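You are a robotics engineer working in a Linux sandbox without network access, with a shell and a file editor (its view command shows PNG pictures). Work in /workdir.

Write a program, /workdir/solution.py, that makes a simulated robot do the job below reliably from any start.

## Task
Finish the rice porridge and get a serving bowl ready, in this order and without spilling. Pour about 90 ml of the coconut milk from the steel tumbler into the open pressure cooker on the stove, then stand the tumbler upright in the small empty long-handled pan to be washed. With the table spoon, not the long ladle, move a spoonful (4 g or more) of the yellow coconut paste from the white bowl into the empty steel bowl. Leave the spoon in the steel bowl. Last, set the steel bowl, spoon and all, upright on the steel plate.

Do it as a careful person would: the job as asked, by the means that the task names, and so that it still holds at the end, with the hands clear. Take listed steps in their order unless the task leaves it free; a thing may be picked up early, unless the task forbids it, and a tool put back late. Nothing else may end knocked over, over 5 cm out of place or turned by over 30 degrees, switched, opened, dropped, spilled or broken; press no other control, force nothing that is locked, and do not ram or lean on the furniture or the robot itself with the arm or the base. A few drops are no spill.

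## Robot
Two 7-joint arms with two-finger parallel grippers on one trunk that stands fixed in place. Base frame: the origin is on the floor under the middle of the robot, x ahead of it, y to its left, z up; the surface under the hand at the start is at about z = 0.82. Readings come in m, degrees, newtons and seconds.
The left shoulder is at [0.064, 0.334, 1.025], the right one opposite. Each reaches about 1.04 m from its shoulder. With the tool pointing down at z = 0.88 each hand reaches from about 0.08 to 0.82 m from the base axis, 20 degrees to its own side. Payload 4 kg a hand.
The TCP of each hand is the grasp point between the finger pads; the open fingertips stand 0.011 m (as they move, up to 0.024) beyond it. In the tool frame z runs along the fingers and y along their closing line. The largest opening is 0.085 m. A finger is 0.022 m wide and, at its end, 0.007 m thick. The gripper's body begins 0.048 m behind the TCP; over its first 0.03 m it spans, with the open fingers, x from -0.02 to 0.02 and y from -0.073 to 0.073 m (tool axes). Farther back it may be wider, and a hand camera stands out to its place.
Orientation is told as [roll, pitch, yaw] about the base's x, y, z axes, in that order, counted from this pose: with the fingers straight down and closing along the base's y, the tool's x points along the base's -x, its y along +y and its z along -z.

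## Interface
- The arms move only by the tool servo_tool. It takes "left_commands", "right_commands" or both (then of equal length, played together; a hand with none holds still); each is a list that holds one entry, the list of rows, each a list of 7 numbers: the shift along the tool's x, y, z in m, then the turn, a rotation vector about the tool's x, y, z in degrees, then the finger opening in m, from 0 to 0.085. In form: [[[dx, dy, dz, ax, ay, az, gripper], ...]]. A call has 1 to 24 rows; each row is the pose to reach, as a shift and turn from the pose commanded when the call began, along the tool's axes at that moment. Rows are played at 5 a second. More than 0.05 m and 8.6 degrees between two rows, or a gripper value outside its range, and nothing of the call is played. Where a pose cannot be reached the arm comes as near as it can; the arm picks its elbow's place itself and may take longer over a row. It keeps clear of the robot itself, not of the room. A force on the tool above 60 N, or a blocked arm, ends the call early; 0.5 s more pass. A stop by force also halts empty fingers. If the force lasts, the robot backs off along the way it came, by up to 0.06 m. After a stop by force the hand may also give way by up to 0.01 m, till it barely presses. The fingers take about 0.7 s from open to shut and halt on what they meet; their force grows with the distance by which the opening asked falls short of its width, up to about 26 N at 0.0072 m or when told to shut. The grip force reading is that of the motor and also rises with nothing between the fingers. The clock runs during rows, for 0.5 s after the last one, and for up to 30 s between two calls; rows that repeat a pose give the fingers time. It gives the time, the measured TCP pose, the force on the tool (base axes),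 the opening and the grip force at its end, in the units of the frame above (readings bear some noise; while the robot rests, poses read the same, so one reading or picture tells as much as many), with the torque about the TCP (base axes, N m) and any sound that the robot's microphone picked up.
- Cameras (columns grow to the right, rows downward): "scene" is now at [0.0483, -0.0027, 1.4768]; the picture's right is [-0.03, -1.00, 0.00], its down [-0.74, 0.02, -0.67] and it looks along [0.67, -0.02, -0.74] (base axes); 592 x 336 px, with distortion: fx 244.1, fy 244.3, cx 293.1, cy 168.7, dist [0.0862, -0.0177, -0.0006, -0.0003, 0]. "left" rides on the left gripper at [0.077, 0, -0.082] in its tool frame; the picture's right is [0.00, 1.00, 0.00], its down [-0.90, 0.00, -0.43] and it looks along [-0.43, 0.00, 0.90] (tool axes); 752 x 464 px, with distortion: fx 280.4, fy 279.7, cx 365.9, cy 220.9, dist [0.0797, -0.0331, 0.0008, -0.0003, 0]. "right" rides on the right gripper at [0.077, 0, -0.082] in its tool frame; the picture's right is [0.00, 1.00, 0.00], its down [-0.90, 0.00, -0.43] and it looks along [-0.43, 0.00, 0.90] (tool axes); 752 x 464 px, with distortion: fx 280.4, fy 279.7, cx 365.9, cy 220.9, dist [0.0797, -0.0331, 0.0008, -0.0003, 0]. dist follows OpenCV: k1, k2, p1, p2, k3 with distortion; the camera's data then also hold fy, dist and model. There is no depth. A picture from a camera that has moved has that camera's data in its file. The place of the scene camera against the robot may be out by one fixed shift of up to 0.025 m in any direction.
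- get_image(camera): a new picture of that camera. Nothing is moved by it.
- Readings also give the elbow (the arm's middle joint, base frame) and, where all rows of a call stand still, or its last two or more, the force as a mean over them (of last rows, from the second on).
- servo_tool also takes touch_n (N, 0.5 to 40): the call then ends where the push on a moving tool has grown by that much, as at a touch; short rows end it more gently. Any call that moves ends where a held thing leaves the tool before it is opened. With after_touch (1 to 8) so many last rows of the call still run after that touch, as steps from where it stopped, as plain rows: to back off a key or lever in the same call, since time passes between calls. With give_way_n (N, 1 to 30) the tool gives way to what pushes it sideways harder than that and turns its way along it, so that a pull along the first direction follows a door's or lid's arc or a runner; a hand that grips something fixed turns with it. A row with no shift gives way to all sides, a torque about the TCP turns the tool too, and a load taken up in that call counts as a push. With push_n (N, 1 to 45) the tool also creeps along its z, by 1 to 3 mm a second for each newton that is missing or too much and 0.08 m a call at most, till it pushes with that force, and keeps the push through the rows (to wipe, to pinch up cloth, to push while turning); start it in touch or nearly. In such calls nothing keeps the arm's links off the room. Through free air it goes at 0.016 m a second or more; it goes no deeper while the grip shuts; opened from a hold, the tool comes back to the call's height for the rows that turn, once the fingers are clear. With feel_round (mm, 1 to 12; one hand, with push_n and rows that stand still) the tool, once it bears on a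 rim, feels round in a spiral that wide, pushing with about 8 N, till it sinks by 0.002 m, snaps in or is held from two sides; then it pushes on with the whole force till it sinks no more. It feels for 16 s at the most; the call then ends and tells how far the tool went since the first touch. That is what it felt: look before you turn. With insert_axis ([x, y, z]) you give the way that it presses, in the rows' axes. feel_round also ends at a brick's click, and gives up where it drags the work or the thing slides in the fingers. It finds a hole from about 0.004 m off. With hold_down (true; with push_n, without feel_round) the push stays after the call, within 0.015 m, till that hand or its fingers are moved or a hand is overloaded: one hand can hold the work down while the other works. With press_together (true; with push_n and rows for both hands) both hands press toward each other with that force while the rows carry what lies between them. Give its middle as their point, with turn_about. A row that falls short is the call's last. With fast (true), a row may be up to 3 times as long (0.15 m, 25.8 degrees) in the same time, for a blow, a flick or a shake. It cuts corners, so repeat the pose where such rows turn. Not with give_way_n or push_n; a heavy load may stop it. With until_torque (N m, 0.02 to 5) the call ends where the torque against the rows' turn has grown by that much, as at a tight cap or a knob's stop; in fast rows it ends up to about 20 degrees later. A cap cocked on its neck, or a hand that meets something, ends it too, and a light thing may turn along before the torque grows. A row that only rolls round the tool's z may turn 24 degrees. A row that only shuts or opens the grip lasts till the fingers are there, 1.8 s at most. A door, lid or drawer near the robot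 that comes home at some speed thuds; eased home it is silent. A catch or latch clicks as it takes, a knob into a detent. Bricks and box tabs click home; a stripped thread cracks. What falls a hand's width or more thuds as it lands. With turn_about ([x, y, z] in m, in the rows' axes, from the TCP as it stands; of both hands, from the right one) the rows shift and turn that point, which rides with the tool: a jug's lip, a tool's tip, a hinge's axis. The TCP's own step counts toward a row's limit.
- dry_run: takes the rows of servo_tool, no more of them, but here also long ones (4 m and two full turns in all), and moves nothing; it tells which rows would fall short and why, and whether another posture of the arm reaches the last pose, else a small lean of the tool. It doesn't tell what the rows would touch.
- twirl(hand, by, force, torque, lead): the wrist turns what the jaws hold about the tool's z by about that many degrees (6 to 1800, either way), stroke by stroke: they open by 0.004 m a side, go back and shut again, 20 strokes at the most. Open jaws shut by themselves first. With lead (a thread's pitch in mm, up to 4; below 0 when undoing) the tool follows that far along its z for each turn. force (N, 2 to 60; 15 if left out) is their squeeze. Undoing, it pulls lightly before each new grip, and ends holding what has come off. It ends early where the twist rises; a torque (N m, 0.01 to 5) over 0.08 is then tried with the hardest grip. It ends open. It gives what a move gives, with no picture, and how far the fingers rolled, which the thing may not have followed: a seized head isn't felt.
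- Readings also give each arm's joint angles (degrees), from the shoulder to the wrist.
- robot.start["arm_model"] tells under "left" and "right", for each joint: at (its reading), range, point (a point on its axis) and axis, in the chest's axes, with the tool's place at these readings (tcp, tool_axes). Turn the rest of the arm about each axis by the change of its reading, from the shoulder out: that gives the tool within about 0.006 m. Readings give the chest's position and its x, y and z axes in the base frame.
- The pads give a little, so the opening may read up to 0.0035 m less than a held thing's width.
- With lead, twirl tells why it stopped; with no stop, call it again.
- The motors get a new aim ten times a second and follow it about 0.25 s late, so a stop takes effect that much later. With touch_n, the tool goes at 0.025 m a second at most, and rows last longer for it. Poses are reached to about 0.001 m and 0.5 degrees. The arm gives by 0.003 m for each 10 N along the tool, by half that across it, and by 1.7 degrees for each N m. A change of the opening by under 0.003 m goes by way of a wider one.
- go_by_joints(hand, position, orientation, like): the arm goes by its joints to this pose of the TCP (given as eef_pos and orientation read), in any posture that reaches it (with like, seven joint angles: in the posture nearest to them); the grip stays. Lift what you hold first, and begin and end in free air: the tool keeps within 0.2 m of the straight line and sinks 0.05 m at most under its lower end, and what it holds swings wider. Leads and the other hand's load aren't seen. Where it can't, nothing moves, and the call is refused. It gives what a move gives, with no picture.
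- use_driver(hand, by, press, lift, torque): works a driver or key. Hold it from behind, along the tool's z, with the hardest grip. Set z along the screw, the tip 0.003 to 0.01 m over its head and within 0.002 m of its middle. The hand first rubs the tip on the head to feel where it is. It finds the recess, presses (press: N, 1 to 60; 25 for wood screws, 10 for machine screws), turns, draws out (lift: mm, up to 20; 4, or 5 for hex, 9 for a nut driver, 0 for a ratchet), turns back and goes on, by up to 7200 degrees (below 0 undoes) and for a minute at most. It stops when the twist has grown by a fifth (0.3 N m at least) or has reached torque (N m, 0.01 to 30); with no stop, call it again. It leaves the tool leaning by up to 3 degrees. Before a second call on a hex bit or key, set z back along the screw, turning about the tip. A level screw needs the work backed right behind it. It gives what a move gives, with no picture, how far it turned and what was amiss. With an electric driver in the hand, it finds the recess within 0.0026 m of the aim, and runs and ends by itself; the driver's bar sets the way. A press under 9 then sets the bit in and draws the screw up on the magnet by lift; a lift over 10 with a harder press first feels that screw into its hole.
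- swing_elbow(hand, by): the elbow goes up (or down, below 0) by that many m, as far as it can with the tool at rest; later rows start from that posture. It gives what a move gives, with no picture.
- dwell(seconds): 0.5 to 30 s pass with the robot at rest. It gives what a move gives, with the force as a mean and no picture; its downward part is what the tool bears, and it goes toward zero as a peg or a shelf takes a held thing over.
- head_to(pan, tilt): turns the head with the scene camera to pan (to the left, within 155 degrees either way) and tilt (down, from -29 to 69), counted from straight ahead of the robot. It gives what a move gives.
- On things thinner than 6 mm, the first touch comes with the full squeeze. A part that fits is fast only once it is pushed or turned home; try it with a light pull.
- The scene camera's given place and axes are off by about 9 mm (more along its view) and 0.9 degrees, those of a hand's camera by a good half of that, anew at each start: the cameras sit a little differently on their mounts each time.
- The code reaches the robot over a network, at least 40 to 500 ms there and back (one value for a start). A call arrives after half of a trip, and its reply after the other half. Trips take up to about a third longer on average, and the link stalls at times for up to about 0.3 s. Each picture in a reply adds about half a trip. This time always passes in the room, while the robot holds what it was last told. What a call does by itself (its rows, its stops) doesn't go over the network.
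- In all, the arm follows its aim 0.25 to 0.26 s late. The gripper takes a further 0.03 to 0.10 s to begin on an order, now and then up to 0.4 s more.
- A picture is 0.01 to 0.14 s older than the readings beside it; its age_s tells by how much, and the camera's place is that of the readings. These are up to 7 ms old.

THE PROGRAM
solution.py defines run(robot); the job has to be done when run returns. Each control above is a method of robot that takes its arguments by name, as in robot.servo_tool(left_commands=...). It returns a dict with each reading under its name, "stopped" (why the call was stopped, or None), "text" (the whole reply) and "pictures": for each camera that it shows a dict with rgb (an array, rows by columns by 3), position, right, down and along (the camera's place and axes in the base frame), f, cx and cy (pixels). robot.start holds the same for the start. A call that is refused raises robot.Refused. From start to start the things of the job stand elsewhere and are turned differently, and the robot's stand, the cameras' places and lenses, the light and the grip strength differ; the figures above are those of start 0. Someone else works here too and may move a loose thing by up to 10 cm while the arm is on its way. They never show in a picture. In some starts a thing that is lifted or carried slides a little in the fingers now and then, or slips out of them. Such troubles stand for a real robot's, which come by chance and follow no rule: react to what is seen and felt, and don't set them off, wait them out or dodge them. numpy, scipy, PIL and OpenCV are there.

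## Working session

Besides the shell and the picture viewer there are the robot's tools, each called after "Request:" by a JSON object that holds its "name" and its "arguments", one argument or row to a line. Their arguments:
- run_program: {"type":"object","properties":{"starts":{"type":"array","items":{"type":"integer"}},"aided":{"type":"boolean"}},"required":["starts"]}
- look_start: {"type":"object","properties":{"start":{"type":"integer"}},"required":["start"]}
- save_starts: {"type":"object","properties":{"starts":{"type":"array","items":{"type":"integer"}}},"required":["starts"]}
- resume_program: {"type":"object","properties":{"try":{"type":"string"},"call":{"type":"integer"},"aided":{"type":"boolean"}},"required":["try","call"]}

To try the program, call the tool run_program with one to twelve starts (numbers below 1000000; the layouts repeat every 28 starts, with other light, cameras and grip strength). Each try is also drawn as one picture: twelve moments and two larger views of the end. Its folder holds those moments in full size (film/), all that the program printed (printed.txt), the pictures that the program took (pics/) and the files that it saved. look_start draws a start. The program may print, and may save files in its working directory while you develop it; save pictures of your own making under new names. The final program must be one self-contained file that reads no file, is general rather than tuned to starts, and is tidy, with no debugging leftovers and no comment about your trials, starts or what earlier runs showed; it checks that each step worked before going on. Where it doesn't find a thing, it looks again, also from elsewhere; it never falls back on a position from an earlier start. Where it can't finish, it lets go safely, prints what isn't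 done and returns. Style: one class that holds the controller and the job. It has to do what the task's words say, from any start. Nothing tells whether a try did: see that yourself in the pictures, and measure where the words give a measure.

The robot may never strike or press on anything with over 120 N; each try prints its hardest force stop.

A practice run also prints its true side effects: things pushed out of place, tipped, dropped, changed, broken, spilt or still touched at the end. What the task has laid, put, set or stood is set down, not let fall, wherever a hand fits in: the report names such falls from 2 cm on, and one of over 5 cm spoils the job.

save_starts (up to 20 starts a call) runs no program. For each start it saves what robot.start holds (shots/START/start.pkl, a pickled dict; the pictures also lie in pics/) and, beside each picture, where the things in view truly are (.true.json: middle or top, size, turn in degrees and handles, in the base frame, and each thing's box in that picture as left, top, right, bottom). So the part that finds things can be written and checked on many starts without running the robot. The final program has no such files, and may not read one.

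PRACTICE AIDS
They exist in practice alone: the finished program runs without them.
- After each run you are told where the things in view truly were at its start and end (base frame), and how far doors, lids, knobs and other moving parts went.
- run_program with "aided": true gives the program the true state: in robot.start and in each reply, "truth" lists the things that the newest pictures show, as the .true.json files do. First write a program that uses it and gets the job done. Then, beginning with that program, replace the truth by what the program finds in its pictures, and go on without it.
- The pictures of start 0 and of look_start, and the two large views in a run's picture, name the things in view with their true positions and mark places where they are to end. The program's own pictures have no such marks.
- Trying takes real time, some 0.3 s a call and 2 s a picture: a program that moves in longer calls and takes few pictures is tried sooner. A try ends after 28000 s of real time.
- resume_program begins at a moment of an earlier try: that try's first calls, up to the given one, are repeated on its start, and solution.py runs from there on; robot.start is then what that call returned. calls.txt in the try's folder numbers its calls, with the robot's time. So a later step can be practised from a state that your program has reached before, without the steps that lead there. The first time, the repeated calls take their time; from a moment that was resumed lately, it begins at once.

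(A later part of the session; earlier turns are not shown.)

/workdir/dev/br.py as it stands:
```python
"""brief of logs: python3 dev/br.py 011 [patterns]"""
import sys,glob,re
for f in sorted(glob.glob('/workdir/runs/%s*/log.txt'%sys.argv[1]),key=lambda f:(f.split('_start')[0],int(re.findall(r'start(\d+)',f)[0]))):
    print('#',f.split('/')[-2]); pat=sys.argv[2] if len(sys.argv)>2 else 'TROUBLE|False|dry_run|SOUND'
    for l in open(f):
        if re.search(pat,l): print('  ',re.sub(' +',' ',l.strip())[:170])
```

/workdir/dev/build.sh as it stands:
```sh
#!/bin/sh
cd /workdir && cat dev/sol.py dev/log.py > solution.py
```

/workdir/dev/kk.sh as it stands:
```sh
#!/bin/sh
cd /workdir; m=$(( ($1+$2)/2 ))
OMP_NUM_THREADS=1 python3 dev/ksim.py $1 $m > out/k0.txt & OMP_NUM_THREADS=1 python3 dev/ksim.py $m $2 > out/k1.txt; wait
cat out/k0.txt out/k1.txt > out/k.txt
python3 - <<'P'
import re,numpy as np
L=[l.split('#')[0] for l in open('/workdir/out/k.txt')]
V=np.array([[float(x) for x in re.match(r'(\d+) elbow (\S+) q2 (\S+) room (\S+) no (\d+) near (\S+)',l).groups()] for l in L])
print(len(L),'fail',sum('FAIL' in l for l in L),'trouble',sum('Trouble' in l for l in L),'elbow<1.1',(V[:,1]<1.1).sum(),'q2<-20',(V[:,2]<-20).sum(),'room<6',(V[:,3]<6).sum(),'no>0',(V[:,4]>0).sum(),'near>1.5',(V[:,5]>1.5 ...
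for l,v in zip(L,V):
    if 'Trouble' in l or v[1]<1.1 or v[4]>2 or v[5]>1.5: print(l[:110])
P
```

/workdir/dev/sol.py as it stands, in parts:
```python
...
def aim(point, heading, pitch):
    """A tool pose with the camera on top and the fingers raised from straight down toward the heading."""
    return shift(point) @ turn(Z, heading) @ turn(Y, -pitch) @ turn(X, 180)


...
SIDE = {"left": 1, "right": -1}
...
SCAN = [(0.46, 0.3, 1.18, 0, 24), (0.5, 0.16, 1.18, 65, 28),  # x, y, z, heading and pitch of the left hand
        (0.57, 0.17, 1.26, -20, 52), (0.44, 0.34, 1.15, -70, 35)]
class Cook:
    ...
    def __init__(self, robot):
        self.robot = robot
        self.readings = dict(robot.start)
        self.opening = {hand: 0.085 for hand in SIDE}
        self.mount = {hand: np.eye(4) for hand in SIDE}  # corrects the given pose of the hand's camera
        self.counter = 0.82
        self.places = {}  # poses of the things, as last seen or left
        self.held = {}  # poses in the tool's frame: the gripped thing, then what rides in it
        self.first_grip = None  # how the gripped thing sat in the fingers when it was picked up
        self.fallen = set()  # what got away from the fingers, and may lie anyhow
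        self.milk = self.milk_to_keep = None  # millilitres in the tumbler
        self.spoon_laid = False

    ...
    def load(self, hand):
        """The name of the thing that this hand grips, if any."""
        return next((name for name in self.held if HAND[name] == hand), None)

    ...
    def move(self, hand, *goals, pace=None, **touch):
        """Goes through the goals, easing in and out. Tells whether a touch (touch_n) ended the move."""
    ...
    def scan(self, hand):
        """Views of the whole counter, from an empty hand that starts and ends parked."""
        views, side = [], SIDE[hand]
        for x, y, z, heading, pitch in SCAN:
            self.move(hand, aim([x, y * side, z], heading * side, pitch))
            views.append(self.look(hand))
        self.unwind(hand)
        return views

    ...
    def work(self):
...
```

```bash
cd /workdir; cat > dev/t29.py <<'E'
import pickle,glob,numpy as np
np.set_printoptions(precision=3,suppress=True)
n=0
for f in sorted(glob.glob('/workdir/runs/*/pics.pkl')):
    try: P=pickle.load(open(f,'rb'))
    except Exception as e: continue
    if not P or 'T' not in P[0] or 'held' not in P[0]: continue
    n+=1; ever=set()
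    for a,b in zip(P,P[1:]):
        ever|=set(a['held'])|set(b['held'])
        for k in b['T']:
            if k in a['T'] and k not in ever:
                d=np.linalg.norm((b['T'][k][0]-a['T'][k][0])[:2])
                if d>0.02:
                    t=a['T'][k][0]
                    print(f.split('/')[-2],k,'%.0f mm'%(d*1000),'t %.0f-%.0f'%(a['time'],b['time']),a['hand'],'dist before %.2f after %.2f'%(np.linalg.norm(a['tool'][:3,3]-t),np.linalg.norm(b['tool'][:3,3]-t)),a.get('where',[''])[-4:-1],'->',b.get('where',[''])[-4:-1])
print(n,'runs')
E
python3 dev/t29.py | cut -c1-220
```

```text
010_start0 cooker 215 mm t 24-29 left dist before 0.46 after 0.49 ['f', 'survey', 'look'] -> ['f', 'survey', 'look']
010_start0 cooker 215 mm t 29-34 left dist before 0.40 after 0.53 ['f', 'survey', 'look'] -> ['f', 'survey', 'look']
010_start0 cooker 215 mm t 34-40 left dist before 0.48 after 0.73 ['f', 'survey', 'look'] -> ['f', 'survey', 'look']
010_start0 cooker 215 mm t 92-98 right dist before 0.33 after 0.21 ['f', 'pour_milk', 'pick_up'] -> ['pour_milk', 'approach', 'look']
010_start0 cooker 215 mm t 98-122 right dist before 0.44 after 0.64 ['pour_milk', 'approach', 'look'] -> ['attempt', 'f', 'pour_milk']
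010_start0 cooker 215 mm t 174-178 left dist before 0.60 after 0.42 ['f', 'move_paste', 'pick_up'] -> ['move_paste', 'approach', 'look']
010_start0 cooker 215 mm t 244-251 left dist before 0.39 after 0.66 ['serve_bowl', 'stand_on', 'pick_up'] -> ['stand_on', 'approach', 'look']
010_start0 cooker 215 mm t 323-326 left dist before 0.61 after 0.44 ['stand_on', 'look_for', 'look'] -> ['stand_on', 'look_for', 'look']
010_start0 cooker 215 mm t 326-332 left dist before 0.49 after 0.49 ['stand_on', 'look_for', 'look'] -> ['pick_up', 'approach', 'look']
010_start0 cooker 215 mm t 338-341 left dist before 0.62 after 0.44 ['approach', 'look_for', 'look'] -> ['approach', 'look_for', 'look']
010_start0 cooker 215 mm t 341-345 left dist before 0.46 after 0.60 ['approach', 'look_for', 'look'] -> ['approach', 'look_for', 'look']
010_start0 cooker 215 mm t 345-348 left dist before 0.58 after 0.41 ['approach', 'look_for', 'look'] -> ['approach', 'look_for', 'look']
010_start0 cooker 215 mm t 348-353 left dist before 0.47 after 0.49 ['approach', 'look_for', 'look'] -> ['pick_up', 'approach', 'look']
010_start0 cooker 215 mm t 360-363 left dist before 0.62 after 0.44 ['approach', 'look_for', 'look'] -> ['approach', 'look_for', 'look']
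010_start0 cooker 215 mm t 363-366 left dist before 0.46 after 0.60 ['approach', 'look_for', 'look'] -> ['approach', 'look_for', 'look']
010_start0 cooker 215 mm t 366-370 left dist before 0.58 after 0.40 ['approach', 'look_for', 'look'] -> ['approach', 'look_for', 'look']
011_start2 spoon 82 mm t 304-309 left dist before 0.17 after 0.08 ['pick_up', 'approach', 'look'] -> ['pick_up', 'approach', 'look']
011_start5 spoon 51 mm t 292-296 left dist before 0.17 after 0.08 ['pick_up', 'approach', 'look'] -> ['pick_up', 'approach', 'look']
012_start12 steel bowl 76 mm t 296-310 left dist before 0.13 after 0.20 ['pick_up', 'approach', 'look'] -> ['pick_up', 'approach', 'look']
016_start5 spoon 79 mm t 102-106 left dist before 0.17 after 0.08 ['pick_up', 'approach', 'look'] -> ['pick_up', 'approach', 'look']
019_start16 ladle 120 mm t 476-480 right dist before 0.12 after 0.26 ['approach', 'look_for', 'look'] -> ['approach', 'look_for', 'look']
020_start16 ladle 55 mm t 223-260 right dist before 0.39 after 0.38 ['stand_on', 'approach', 'look'] -> ['stand_on', 'approach', 'look']
024_start70 spoon 95 mm t 329-342 left dist before 0.08 after 0.08 ['pick_up', 'approach', 'look'] -> ['move_paste', 'pick_up', 'look_for']
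78 runs
```

```bash
cd /workdir; python3 - <<'E'
import glob,re,collections,numpy as np
S=collections.defaultdict(list)
for f in sorted(glob.glob('runs/0[12][0-9]_*/log.txt')):
    if int(f[5:8])<15: continue
    for l in open(f):
        m=re.match(r'\s+spot ([a-z ]+?) (\d+) (\S+) (\w+) ([\d.]+).*err \[(.*?)\]',l)
        if m:
            e=np.linalg.norm(np.array(m[6].split(),float))
            S[m[1],m[2],m[3]].append((float(m[5]),e,m[4],f[5:16]))
for k in sorted(S):
    v=S[k]
    if len(v)>8:
        ok=[x for x in v if x[2]=='True']
        print(k,len(v),'low',[x[0] for x in sorted(ok)[:4]],'median %.2f'%np.median([x[0] for x in ok]),'worst err',[(round(x[1],1),x[3]) for x in sorted(ok,key=lambda x:-x[1])[:2]],'no',len(v)-len(ok))
E
```

```text
('cooker', '1', '0.015') 51 low [0.56, 0.57, 0.57, 0.57] median 0.60 worst err [(np.float64(9.4), '019_start42'), (np.float64(8.3), '015_start31')] no 0
('cooker', '8', 'None') 57 low [0.52, 0.54, 0.55, 0.55] median 0.62 worst err [(np.float64(5.2), '020_start56'), (np.float64(4.9), '019_start37')] no 0
('pan', '1', '0.015') 66 low [0.37, 0.37, 0.38, 0.41] median 0.60 worst err [(np.float64(4.4), '015_start28'), (np.float64(3.7), '024_start74')] no 18
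('pan', '2', '0.015') 48 low [0.58, 0.62, 0.63, 0.63] median 0.73 worst err [(np.float64(2.8), '019_start42'), (np.float64(2.7), '015_start18')] no 0
('pan', '2', '0.13') 17 low [0.39, 0.5, 0.53, 0.53] median 0.57 worst err [(np.float64(2.5), '019_start16'), (np.float64(2.4), '019_start16')] no 0
('pan', '8', 'None') 57 low [0.56, 0.57, 0.6, 0.6] median 0.72 worst err [(np.float64(2.0), '015_start35'), (np.float64(1.9), '020_start45')] no 0
('plate', '1', '0.015') 47 low [0.6, 0.62, 0.63, 0.64] median 0.74 worst err [(np.float64(3.3), '022_start64'), (np.float64(3.1), '023_start67')] no 0
('plate', '2', '0.015') 47 low [0.65, 0.65, 0.66, 0.68] median 0.77 worst err [(np.float64(2.2), '019_start36'), (np.float64(2.0), '015_start33')] no 0
('plate', '8', 'None') 57 low [0.78, 0.79, 0.79, 0.8] median 0.84 worst err [(np.float64(1.5), '020_start45'), (np.float64(1.4), '022_start66')] no 0
('spoon', '1', '0.015') 122 low [0.56, 0.56, 0.57, 0.58] median 0.64 worst err [(np.float64(7.0), '024_start70'), (np.float64(5.2), '015_start33')] no 1
('spoon', '2', '0.13') 9 low [0.65, 0.66, 0.67, 0.72] median 0.67 worst err [(np.float64(4.3), '024_start72'), (np.float64(2.7), '016_start5/')] no 5
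('spoon', '8', 'None') 60 low [0.49, 0.5, 0.51, 0.52] median 0.62 worst err [(np.float64(3.9), '019_start38'), (np.float64(3.9), '020_start47')] no 3
('steel bowl', '1', '0.015') 207 low [0.6, 0.6, 0.61, 0.61] median 0.76 worst err [(np.float64(3.7), '023_start62'), (np.float64(3.5), '018_start9/')] no 0
('steel bowl', '2', '0.015') 50 low [0.29, 0.3, 0.31, 0.31] median 0.39 worst err [(np.float64(3.4), '024_start73'), (np.float64(3.2), '024_start74')] no 2
('steel bowl', '2', '0.13') 15 low [0.37, 0.38, 0.39, 0.39] median 0.56 worst err [(np.float64(3.2), '023_start62'), (np.float64(2.4), '022_start16')] no 7
('steel bowl', '8', 'None') 63 low [0.66, 0.7, 0.71, 0.71] median 0.83 worst err [(np.float64(3.7), '019_start36'), (np.float64(3.5), '019_start37')] no 6
('tumbler', '1', '0.015') 134 low [0.48, 0.53, 0.57, 0.61] median 0.75 worst err [(np.float64(2.8), '019_start38'), (np.float64(2.5), '023_start68')] no 0
('tumbler', '2', '0.015') 48 low [0.35, 0.42, 0.47, 0.48] median 0.57 worst err [(np.float64(2.8), '022_start58'), (np.float64(2.3), '020_start45')] no 0
('tumbler', '8', 'None') 57 low [0.7, 0.7, 0.71, 0.72] median 0.77 worst err [(np.float64(1.8), '020_start45'), (np.float64(1.5), '020_start46')] no 0
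('white bowl', '1', '0.015') 57 low [0.78, 0.79, 0.79, 0.79] median 0.82 worst err [(np.float64(2.6), '020_start46'), (np.float64(2.4), '018_start9/')] no 0
('white bowl', '8', 'None') 57 low [0.78, 0.79, 0.83, 0.84] median 0.87 worst err [(np.float64(2.6), '019_start36'), (np.float64(2.3), '022_start66')] no 0
```

```bash
cd /workdir; python3 - <<'E'
s=open('dev/sol.py').read()
def rep(a,b):
    global s
    assert s.count(a)==1,(a,s.count(a))
    s=s.replace(a,b)
rep('''        self.counter = 0.82
        self.places = {}  #''','''        self.scan_shift = {hand: itertools.cycle((0, 0.08, 0.04)) for hand in SIDE}
        self.counter = 0.82
        self.places = {}  #''')
rep('''        """Views of the whole counter, from an empty hand that starts and ends parked."""
        views, side = [], SIDE[hand]
        for x, y, z, heading, pitch in SCAN:
            self.move(hand, aim([x, y * side, z], heading * side, pitch))
''','''        """Views of the whole counter, from other places than the last time. The hand starts and ends parked."""
        views, side, outward = [], SIDE[hand], next(self.scan_shift[hand])
        for x, y, z, heading, pitch in SCAN:
            self.move(hand, aim([x, (y + outward) * side, z], heading * side, pitch))
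''')
open('dev/sol.py','w').write(s)
E
cat > dev/inject2.py <<'E'


# ---- experiment: the survey fails once or twice; one step keeps failing, so that the program has to give up
class Inj(Dev):
    def survey(s):
        super().survey(); s.bad-=1
        if s.bad>=0: raise RuntimeError('injected: not found')
    def paste_in_bowl(s,v):
        if s.mode==0: raise RuntimeError('injected: paste')
        return super().paste_in_bowl(v)
    def touch_down(s,hand,goal,newtons,what):
        if s.mode==1 and what=='the pan': raise RuntimeError('injected: pan')
        return super().touch_down(hand,goal,newtons,what)
    def approach(s,hand,name,plans,looks=1):
        if s.mode==2 and name=='white bowl' and 'move_paste' in [f.name for f in traceback.extract_stack()][-3:]: raise RuntimeError('injected: bowl')
        return super().approach(hand,name,plans,looks)
def run(robot):
    c=Inj(robot); k=int(abs(robot.start['left_joint angles'][0]*10)+abs(robot.start['right_joint angles'][1]*10))
    c.bad=1+k%2; c.mode=1+(k//2)%2
    print('experiment',c.bad,c.mode)
    try: c.work()
    finally: pickle.dump(_P,open('pics.pkl','wb'))
E
cat dev/sol.py dev/log.py dev/inject2.py > solution.py; python3 -c "import ast;ast.parse(open('solution.py').read())"
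```

```text
(no output)
```

Request:
{"name": "run_program", "arguments": {
  "starts": [75,84,85,86],
  "aided": true
}}

```text
start 75: the program ran to its end; ended at 421 s after 174 calls; force stops 0; side effects: none; picture: runs/025_start75/film.png
truly, at the start (base frame, m): tumbler of coconut milk middle [0.6, -0.079, 0.866], turned 73.0 degrees; pressure cooker middle [0.843, 0.008, 1.003], turned -90.0 degrees; milk pan middle [0.587, -0.355, 0.869], turned -90.0 degrees; spoon middle [0.352, 0.09, 0.829], turned 126.0 degrees; white bowl of coconut paste middle [0.523, 0.076, 0.85], turned 112.0 degrees; steel bowl middle [0.433, 0.433, 0.845], turned -164.0 degrees; steel plate top [0.4, -0.14, 0.821], turned -90.0 degrees; right burner knob middle [0.716, -0.341, 0.873], turned to 0.0 degrees (shut 0.0, open 180.0); lighter button middle [0.767, -0.182, 0.916], slid to -0.0 (shut 0.0, open 0.014); steel plate middle [0.4, -0.14, 0.83], turned -90.0 degrees; gas lighter middle [0.855, -0.189, 0.915], turned -94.0 degrees; ladle middle [0.368, -0.677, 0.825], turned -89.0 degrees
truly, at the end (base frame, m): tumbler of coconut milk middle [0.601, -0.081, 0.866], turned 71.0 degrees; pressure cooker middle [0.843, 0.008, 1.003], turned -90.0 degrees; milk pan middle [0.587, -0.355, 0.869], turned -90.0 degrees; spoon middle [0.352, 0.09, 0.829], turned 126.0 degrees; white bowl of coconut paste middle [0.523, 0.076, 0.85], turned 112.0 degrees; steel bowl middle [0.433, 0.433, 0.845], turned -164.0 degrees; steel plate top [0.4, -0.14, 0.821], turned -90.0 degrees; ladle middle [0.368, -0.677, 0.825], turned -89.0 degrees; onion middle [0.48, -0.93, 0.859], turned -90.0 degrees; top left drawer unit drawer middle [0.514, 0.737,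 0.708], slid to 0.0 (shut 0.0, open 0.475); right burner knob middle [0.716, -0.341, 0.873], turned to 0.0 degrees (shut 0.0, open 180.0); garlic bulb middle [0.51, -1.0, 0.846], turned -50.0 degrees
truly, parts that move: right burner knob turns from 0 (shut) to 180 (open) degrees: 0 at the start, 0 to 0 on the way, 0 at the end; lighter button slides from 0 (shut) to 14 (open) mm: -0 at the start, -0 to -0 on the way, -0 at the end; top left drawer unit drawer slides from 0 (shut) to 475 (open) mm: 0 at the start, 0 to 0 on the way, 0 at the end; left burner knob turns from 0 (shut) to 180 (open) degrees: 0 at the start, 0 to 0 on the way, 0 at the end
experiment 1 1
Trouble: injected: not found.
Poured 92 ml of coconut milk.
Trouble: injected: pan.
Trouble: injected: pan.
Trouble: injected: pan.
Trouble: injected: pan.
Trouble: injected: pan.
Trouble: injected: pan.
Not done: stand the tumbler in the pan; move a spoonful of paste into the steel bowl; leave the spoon in the steel bowl; set the steel bowl on the plate.

start 84: the program ran to its end; ended at 419 s after 214 calls; force stops 0; side effects: none; picture: runs/025_start84/film.png
truly, at the start (base frame, m): tumbler of coconut milk middle [0.566, -0.1, 0.866], turned -60.0 degrees; pressure cooker middle [0.793, 0.058, 1.003], turned -90.0 degrees; milk pan middle [0.504, -0.397, 0.869], turned -68.0 degrees; spoon middle [0.293, 0.108, 0.829], turned 42.0 degrees; white bowl of coconut paste middle [0.475, 0.13, 0.85], turned -83.0 degrees; steel bowl middle [0.391, 0.43, 0.845], turned -174.0 degrees; steel plate top [0.35, -0.09, 0.821], turned -90.0 degrees; ladle middle [0.318, -0.627, 0.825], turned -89.0 degrees; right burner knob middle [0.666, -0.291, 0.873], turned to 0.0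 degrees (shut 0.0, open 180.0); steel plate middle [0.35, -0.09, 0.83], turned -90.0 degrees
truly, at the end (base frame, m): tumbler of coconut milk middle [0.477, -0.328, 0.871], turned 163.0 degrees; pressure cooker middle [0.793, 0.058, 1.003], turned -90.0 degrees; milk pan middle [0.504, -0.397, 0.869], turned -68.0 degrees; spoon middle [0.423, 0.112, 0.874], turned 20.0 degrees; white bowl of coconut paste middle [0.475, 0.13, 0.85], turned -83.0 degrees; steel bowl middle [0.391, 0.43, 0.845], turned -174.0 degrees; steel plate top [0.35, -0.09, 0.821], turned -90.0 degrees; ladle middle [0.318, -0.627, 0.825], turned -89.0 degrees; onion middle [0.43, -0.88, 0.859], turned -90.0 degrees; pestle middle [0.855, -0.781, 0.914], turned -64.0 degrees; garlic bulb middle [0.46, -0.95, 0.846], turned -50.0 degrees; top left drawer unit drawer middle [0.464, 0.787, 0.708], slid to 0.0 (shut 0.0, open 0.475); ginger root middle [0.36, -0.94, 0.834], turned -10.0 degrees; cooker lid middle [0.818, 0.482, 0.845], turned -152.0 degrees; gas cock middle [0.908, -0.61, 0.889], turned to 90.0 degrees (shut 0.0, open 90.0)
truly, parts that move: right burner knob turns from 0 (shut) to 180 (open) degrees: 0 at the start, 0 to 0 on the way, 0 at the end; top left drawer unit drawer slides from 0 (shut) to 475 (open) mm: 0 at the start, 0 to 0 on the way, 0 at the end; gas cock turns from 0 (shut) to 90 (open) degrees: 90 at the start, 90 to 90 on the way, 90 at the end; left burner knob turns from 0 (shut) to 180 (open) degrees: 0 at the start, 0 to 0 on the way, 0 at the end; lighter button slides from 0 (shut) to 14 (open) mm: -0 at the start, -0 to -0 on the way, -0 at the end; right pot cupboard door turns from 0 (shut) to 108 (open) degrees: 0 at the start, 0 to 0 on the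 way, 0 at the end; left pot cupboard door turns from 0 (shut) to 108 (open) degrees: 0 at the start, 0 to 0 on the way, 0 at the end
experiment 2 2
Trouble: injected: not found.
Trouble: injected: not found.
Poured 93 ml of coconut milk.
Trouble: injected: bowl.
Trouble: injected: bowl.
Trouble: injected: bowl.
Trouble: injected: bowl.
Trouble: injected: bowl.
Trouble: injected: bowl.
Not done: move a spoonful of paste into the steel bowl; leave the spoon in the steel bowl; set the steel bowl on the plate.

start 85: the program ran to its end; ended at 361 s after 186 calls; force stops 0; side effects: none; picture: runs/025_start85/film.png
truly, at the start (base frame, m): tumbler of coconut milk middle [0.702, -0.104, 0.866], turned -86.0 degrees; pressure cooker middle [0.893, 0.008, 1.003], turned -90.0 degrees; milk pan middle [0.608, -0.36, 0.869], turned -172.0 degrees; spoon middle [0.384, 0.145, 0.829], turned -47.0 degrees; white bowl of coconut paste middle [0.578, 0.122, 0.85], turned 79.0 degrees; steel bowl middle [0.391, 0.352, 0.845], turned 86.0 degrees; steel plate top [0.461, -0.09, 0.821], turned 82.0 degrees; steel plate middle [0.461, -0.09, 0.83], turned 82.0 degrees; ladle middle [0.418, -0.677, 0.825], turned -89.0 degrees
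truly, at the end (base frame, m): tumbler of coconut milk middle [0.685, -0.354, 0.872], turned -158.0 degrees; pressure cooker middle [0.893, 0.008, 1.003], turned -90.0 degrees; milk pan middle [0.608, -0.36, 0.869], turned -172.0 degrees; spoon middle [0.551, 0.169, 0.874], turned -61.0 degrees; white bowl of coconut paste middle [0.578, 0.122, 0.85], turned 79.0 degrees; steel bowl middle [0.391, 0.352, 0.845], turned 86.0 degrees; steel plate top [0.461, -0.09, 0.821], turned 82.0 degrees; ladle middle [0.418, -0.677, 0.825], turned -89.0 degrees; onion middle [0.53, -0.93, 0.859], turned -90.0 degrees; top left drawer unit drawer middle [0.564, 0.737, 0.708], slid to 0.0 (shut 0.0, open 0.475); garlic bulb middle [0.56, -1.0, 0.846], turned -50.0 degrees
truly, parts that move: top left drawer unit drawer slides from 0 (shut) to 475 (open) mm: 0 at the start, 0 to 0 on the way, 0 at the end; left burner knob turns from 0 (shut) to 180 (open) degrees: 0 at the start, 0 to 0 on the way, -0 at the end; right burner knob turns from 0 (shut) to 180 (open) degrees: 0 at the start, 0 to 0 on the way, 0 at the end; lighter button slides from 0 (shut) to 14 (open) mm: -0 at the start, -0 to -0 on the way, -0 at the end; left pot cupboard door turns from 0 (shut) to 108 (open) degrees: 0 at the start, 0 to 0 on the way, 0 at the end; right pot cupboard door turns from 0 (shut) to 108 (open) degrees: 0 at the start, 0 to 0 on the way, 0 at the end
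experiment 1 2
Trouble: injected: not found.
Poured 92 ml of coconut milk.
Trouble: injected: bowl.
Trouble: injected: bowl.
Trouble: injected: bowl.
Trouble: injected: bowl.
Trouble: injected: bowl.
Trouble: injected: bowl.
Not done: move a spoonful of paste into the steel bowl; leave the spoon in the steel bowl; set the steel bowl on the plate.

start 86: the program ran to its end; ended at 441 s after 215 calls; force stops 0; side effects: none; picture: runs/025_start86/film.png
truly, at the start (base frame, m): tumbler of coconut milk middle [0.593, -0.064, 0.866], turned 6.0 degrees; pressure cooker middle [0.893, 0.008, 1.003], turned -90.0 degrees; milk pan middle [0.637, -0.355, 0.869], turned -90.0 degrees; spoon middle [0.411, 0.099, 0.829], turned -79.0 degrees; white bowl of coconut paste middle [0.561, 0.056, 0.85], turned 90.0 degrees; steel bowl middle [0.592, 0.439, 0.845], turned 35.0 degrees; steel plate top [0.435, -0.199, 0.821], turned 89.0 degrees; steel plate middle [0.435, -0.199, 0.83], turned 89.0 degrees; right burner knob middle [0.766, -0.341, 0.873], turned to 0.0 degrees (shut 0.0, open 180.0); lighter button middle [0.817, -0.182, 0.916], slid to -0.0 (shut 0.0, open 0.014); ladle middle [0.418, -0.677, 0.825], turned -89.0 degrees
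truly, at the end (base frame, m): tumbler of coconut milk middle [0.642, -0.28, 0.871], turned -124.0 degrees; pressure cooker middle [0.893, 0.008, 1.003], turned -90.0 degrees; milk pan middle [0.637, -0.355, 0.869], turned -90.0 degrees; spoon middle [0.56, 0.11, 0.873], turned -91.0 degrees; white bowl of coconut paste middle [0.561, 0.056, 0.85], turned 90.0 degrees; steel bowl middle [0.592, 0.439, 0.845], turned 35.0 degrees; steel plate top [0.435, -0.199, 0.821], turned 89.0 degrees; ladle middle [0.418, -0.677, 0.825], turned -89.0 degrees; onion middle [0.53, -0.93, 0.859], turned -90.0 degrees; top left drawer unit drawer middle [0.564, 0.737, 0.708], slid to 0.0 (shut 0.0, open 0.475); garlic bulb middle [0.56, -1.0, 0.846], turned -50.0 degrees
truly, parts that move: right burner knob turns from 0 (shut) to 180 (open) degrees: 0 at the start, 0 to 0 on the way, 0 at the end; lighter button slides from 0 (shut) to 14 (open) mm: -0 at the start, -0 to -0 on the way, -0 at the end; top left drawer unit drawer slides from 0 (shut) to 475 (open) mm: 0 at the start, 0 to 0 on the way, 0 at the end; left burner knob turns from 0 (shut) to 180 (open) degrees: 0 at the start, 0 to 0 on the way, 0 at the end; left pot cupboard door turns from 0 (shut) to 108 (open) degrees: 0 at the start, 0 to 0 on the way, 0 at the end; right pot cupboard door turns from 0 (shut) to 108 (open) degrees: 0 at the start, 0 to 0 on the way, 0 at the end
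experiment 2 2
Trouble: injected: not found.
Trouble: injected: not found.
Poured 88 ml of coconut milk.
Trouble: injected: bowl.
Trouble: injected: bowl.
Trouble: injected: bowl.
Trouble: injected: bowl.
Trouble: injected: bowl.
Trouble: injected: bowl.
Not done: move a spoonful of paste into the steel bowl; leave the spoon in the steel bowl; set the steel bowl on the plate.
```

```bash
cd /workdir; python3 dev/br.py 025_start85 'near|SOUND|stop|counter' | cut -c1-150 | head -24; python3 dev/br.py 025 'spot .* 8 None' | awk '/^#/{print;next}{print}' | grep -o "^#.*\|True 0\.[0-9]*\|False 0\.[0-9]*" | tr '\n' ' '; grep -h -o "left burner knob[^}]*" shots/1/pics/*.true.json | head -3; python3 - <<'E'
import json,glob
for f in glob.glob('/workdir/shots/1/**/*.true.json',recursive=True):
    d=json.load(open(f)); L=d if isinstance(d,list) else d.get('things',d)
    for t in L:
        if 'knob' in str(t)[:60]: print(t)
E
```

```text
# 025_start85
   counter 0.8210
   counter 0.8205
   140 go way near 0.0
   146 at tumbler heading -10 pitch 53 near 0.0 [19.1, 34.0, -38.7, 110.1, 93.8, 61.4, -125.6]
   160 go way near 0.0
   166 at None heading 40 pitch 53 near 0.7 [-11.5, 57.0, -78.0, 43.8, 51.8, 53.1, 7.9]
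   188 go way near 0.0
   196 at pan heading -82 pitch 53 near 1.5 [17.2, 41.0, -24.5, 82.9, 58.2, 97.2, -136.2]
   207 stop stopped in row 9 (right hand): the force on the tool changed by as muc [[0.6845, -0.3518, 0.8904], [0.0, 0.3, 0.7], 0.0647]
   214 go way near 0.0
   217 at None heading -90 pitch 20 near 0.0 [-19.9, 20.7, -33.9, 74.0, 31.3, 92.9, -101.9]
   224 go way near 0.0
   228 at spoon heading -47 pitch 4 near 0.0 [-5.4, 6.5, -35.0, 110.5, 3.1, 60.5, 15.9]
   237 stop stopped in row 7 (left hand): the force on the tool changed by as much [[0.3576, 0.1707, 0.8445], [0.6, -0.5, 1.2], 0.0236]
   246 go way near 0.0
   249 at white bowl heading -20 pitch 6 near 0.0 [6.1, 27.5, -24.4, 95.8, 15.2, 53.9, -15.9]
   255 stop stopped in row 5 (left hand): the force on the tool changed by as much [[0.4997, 0.1503, 0.905], [0.9, -0.2, -0.2], 0.0109]
   258 go way near 0.0
   261 at None heading -60 pitch 20 near 0.0 [-52.1, 19.5, -39.7, 76.9, -6.8, 82.4, 75.4]
   268 go way near 0.0
   272 at spoon heading -70 pitch 30 near 0.0 [-42.9, 3.2, -30.8, 118.9, -33.5, 58.6, 99.6]
   277 go way near 0.0
   282 at spoon heading -19 pitch 7 near 0.4 [27.4, 28.6, 10.2, 70.9, -5.6, 74.7, 0.7]
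# 025_start75 True 0.85 True 0.80 True 0.72 True 0.85 True 0.79 True 0.60 True 0.60 True 0.85 True 0.81 True 0.72 True 0.85 True 0.76 True 0.59 True 0.61 # 025_start84 True 0.86 True 0.86 True 0.69 True 0.85 True 0.82 True 0.57 True 0.62 True 0.85 True 0.88 True 0.71 True 0.84 True 0.78 True 0.56 True 0.62 True 0.87 True 0.87 True 0.70 True 0.86 True 0.81 True 0.58 True 0.61 # 025_start85 True 0.88 True 0.79 True 0.71 True 0.87 True 0.75 True 0.64 True 0.64 True 0.85 True 0.76 True 0.68 True 0.85 True 0.72 True 0.60 True 0.62 # 025_start86 True 0.85 True 0.82 True 0.74 True 0.83 True 0.70 True 0.65 True 0.68 True 0.84 True 0.82 True 0.76 True 0.86 True 0.68 True 0.62 True 0.62 True 0.84 True 0.83 True 0.76 True 0.85 True 0.72 True 0.61 True 0.68 {'name': 'right burner knob', 'centre': [0.766, -0.341, 0.873], 'handles': [[0.756, -0.341, 0.873]], 'moves': 'turns', 'axis': [-1.0, 0.0, 0.0], 'pivot': [0.774, -0.341, 0.873], 'now': 0.0, 'shut_open': [0.0, 180.0], 'box': [392, 147, 404, 154]}
{'name': 'right burner knob', 'centre': [0.766, -0.341, 0.873], 'handles': [[0.756, -0.341, 0.873]], 'moves': 'turns', 'axis': [-1.0, 0.0, 0.0], 'pivot': [0.774, -0.341, 0.873], 'now': 0.0, 'shut_open': [0.0, 180.0], 'box': [351, 321, 374, 335]}
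{'name': 'right burner knob', 'centre': [0.766, -0.341, 0.873], 'handles': [[0.756, -0.341, 0.873]], 'moves': 'turns', 'axis': [-1.0, 0.0, 0.0], 'pivot': [0.774, -0.341, 0.873], 'now': 0.0, 'shut_open': [0.0, 180.0], 'box': [126, 330, 148, 345]}
```

View /workdir/runs/025_start85/film.png

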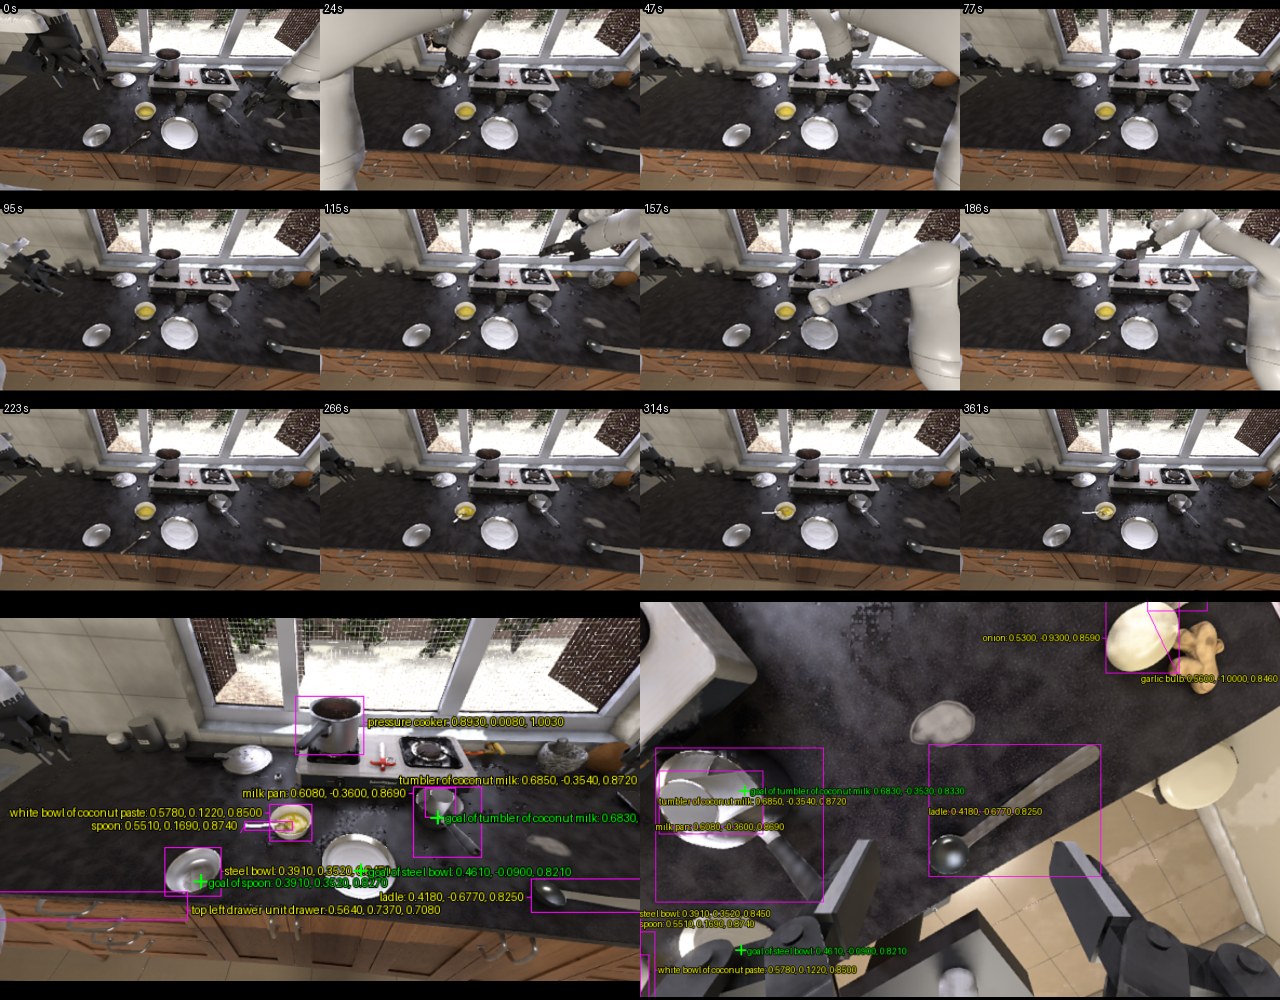

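```bash
cd /workdir; cp dev/sol.py dev/sol_v6.py; cat > dev/final.sh <<'E'
#!/bin/sh
cd /workdir && grep -v 'self\.seen = ' dev/sol.py > solution.py
E
chmod +x dev/final.sh; dev/final.sh; python3 -m py_compile solution.py; (python3 -m pyflakes solution.py || true) 2>&1 | head; wc -l solution.py; awk '{ if (length($0)>130) n++ } END {print n" long lines"}' solution.py; grep -n -i "seen =\|open(\|pickle\|truth\|debug\|trial\|start [0-9]" solution.py; python3 - <<'E'
import ast,re
src=open('/workdir/solution.py').read(); t=ast.parse(src)
names=[n.name for n in ast.walk(t) if isinstance(n,ast.FunctionDef)]+[x.id for n in t.body if isinstance(n,ast.Assign) for x in ast.walk(n.targets[0]) if isinstance(x,ast.Name)]
print('unused:',[n for n in names if len(re.findall(r'\b'+n+r'\b',src))<2])
E
dev/kk.sh 0 40
```

```text
python3.13: No module named pyflakes
1002 solution.py
5 long lines
311:    a, b, seen = (cv2.filter2D(edges[..., k], -1, kernel[..., k], borderType=cv2.BORDER_CONSTANT) for k in range(3))
317:    edge = seen = 0
355:    yellow = seen = 0
359:            yellow, seen = yellow + np.sum(inside & (view.yellow > 0.3)), seen + inside.sum()
unused: ['__init__']
40 fail 0 trouble 0 elbow<1.1 0 q2<-20 2 room<6 3 no>0 0 near>1.5 3
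1 elbow 1.23 q2 -5 room 8 no 0 near 1.6 8s  
13 elbow 1.22 q2 -5 room 8 no 0 near 1.6 8s  
20 elbow 1.24 q2 -5 room 8 no 0 near 1.6 8s  
```

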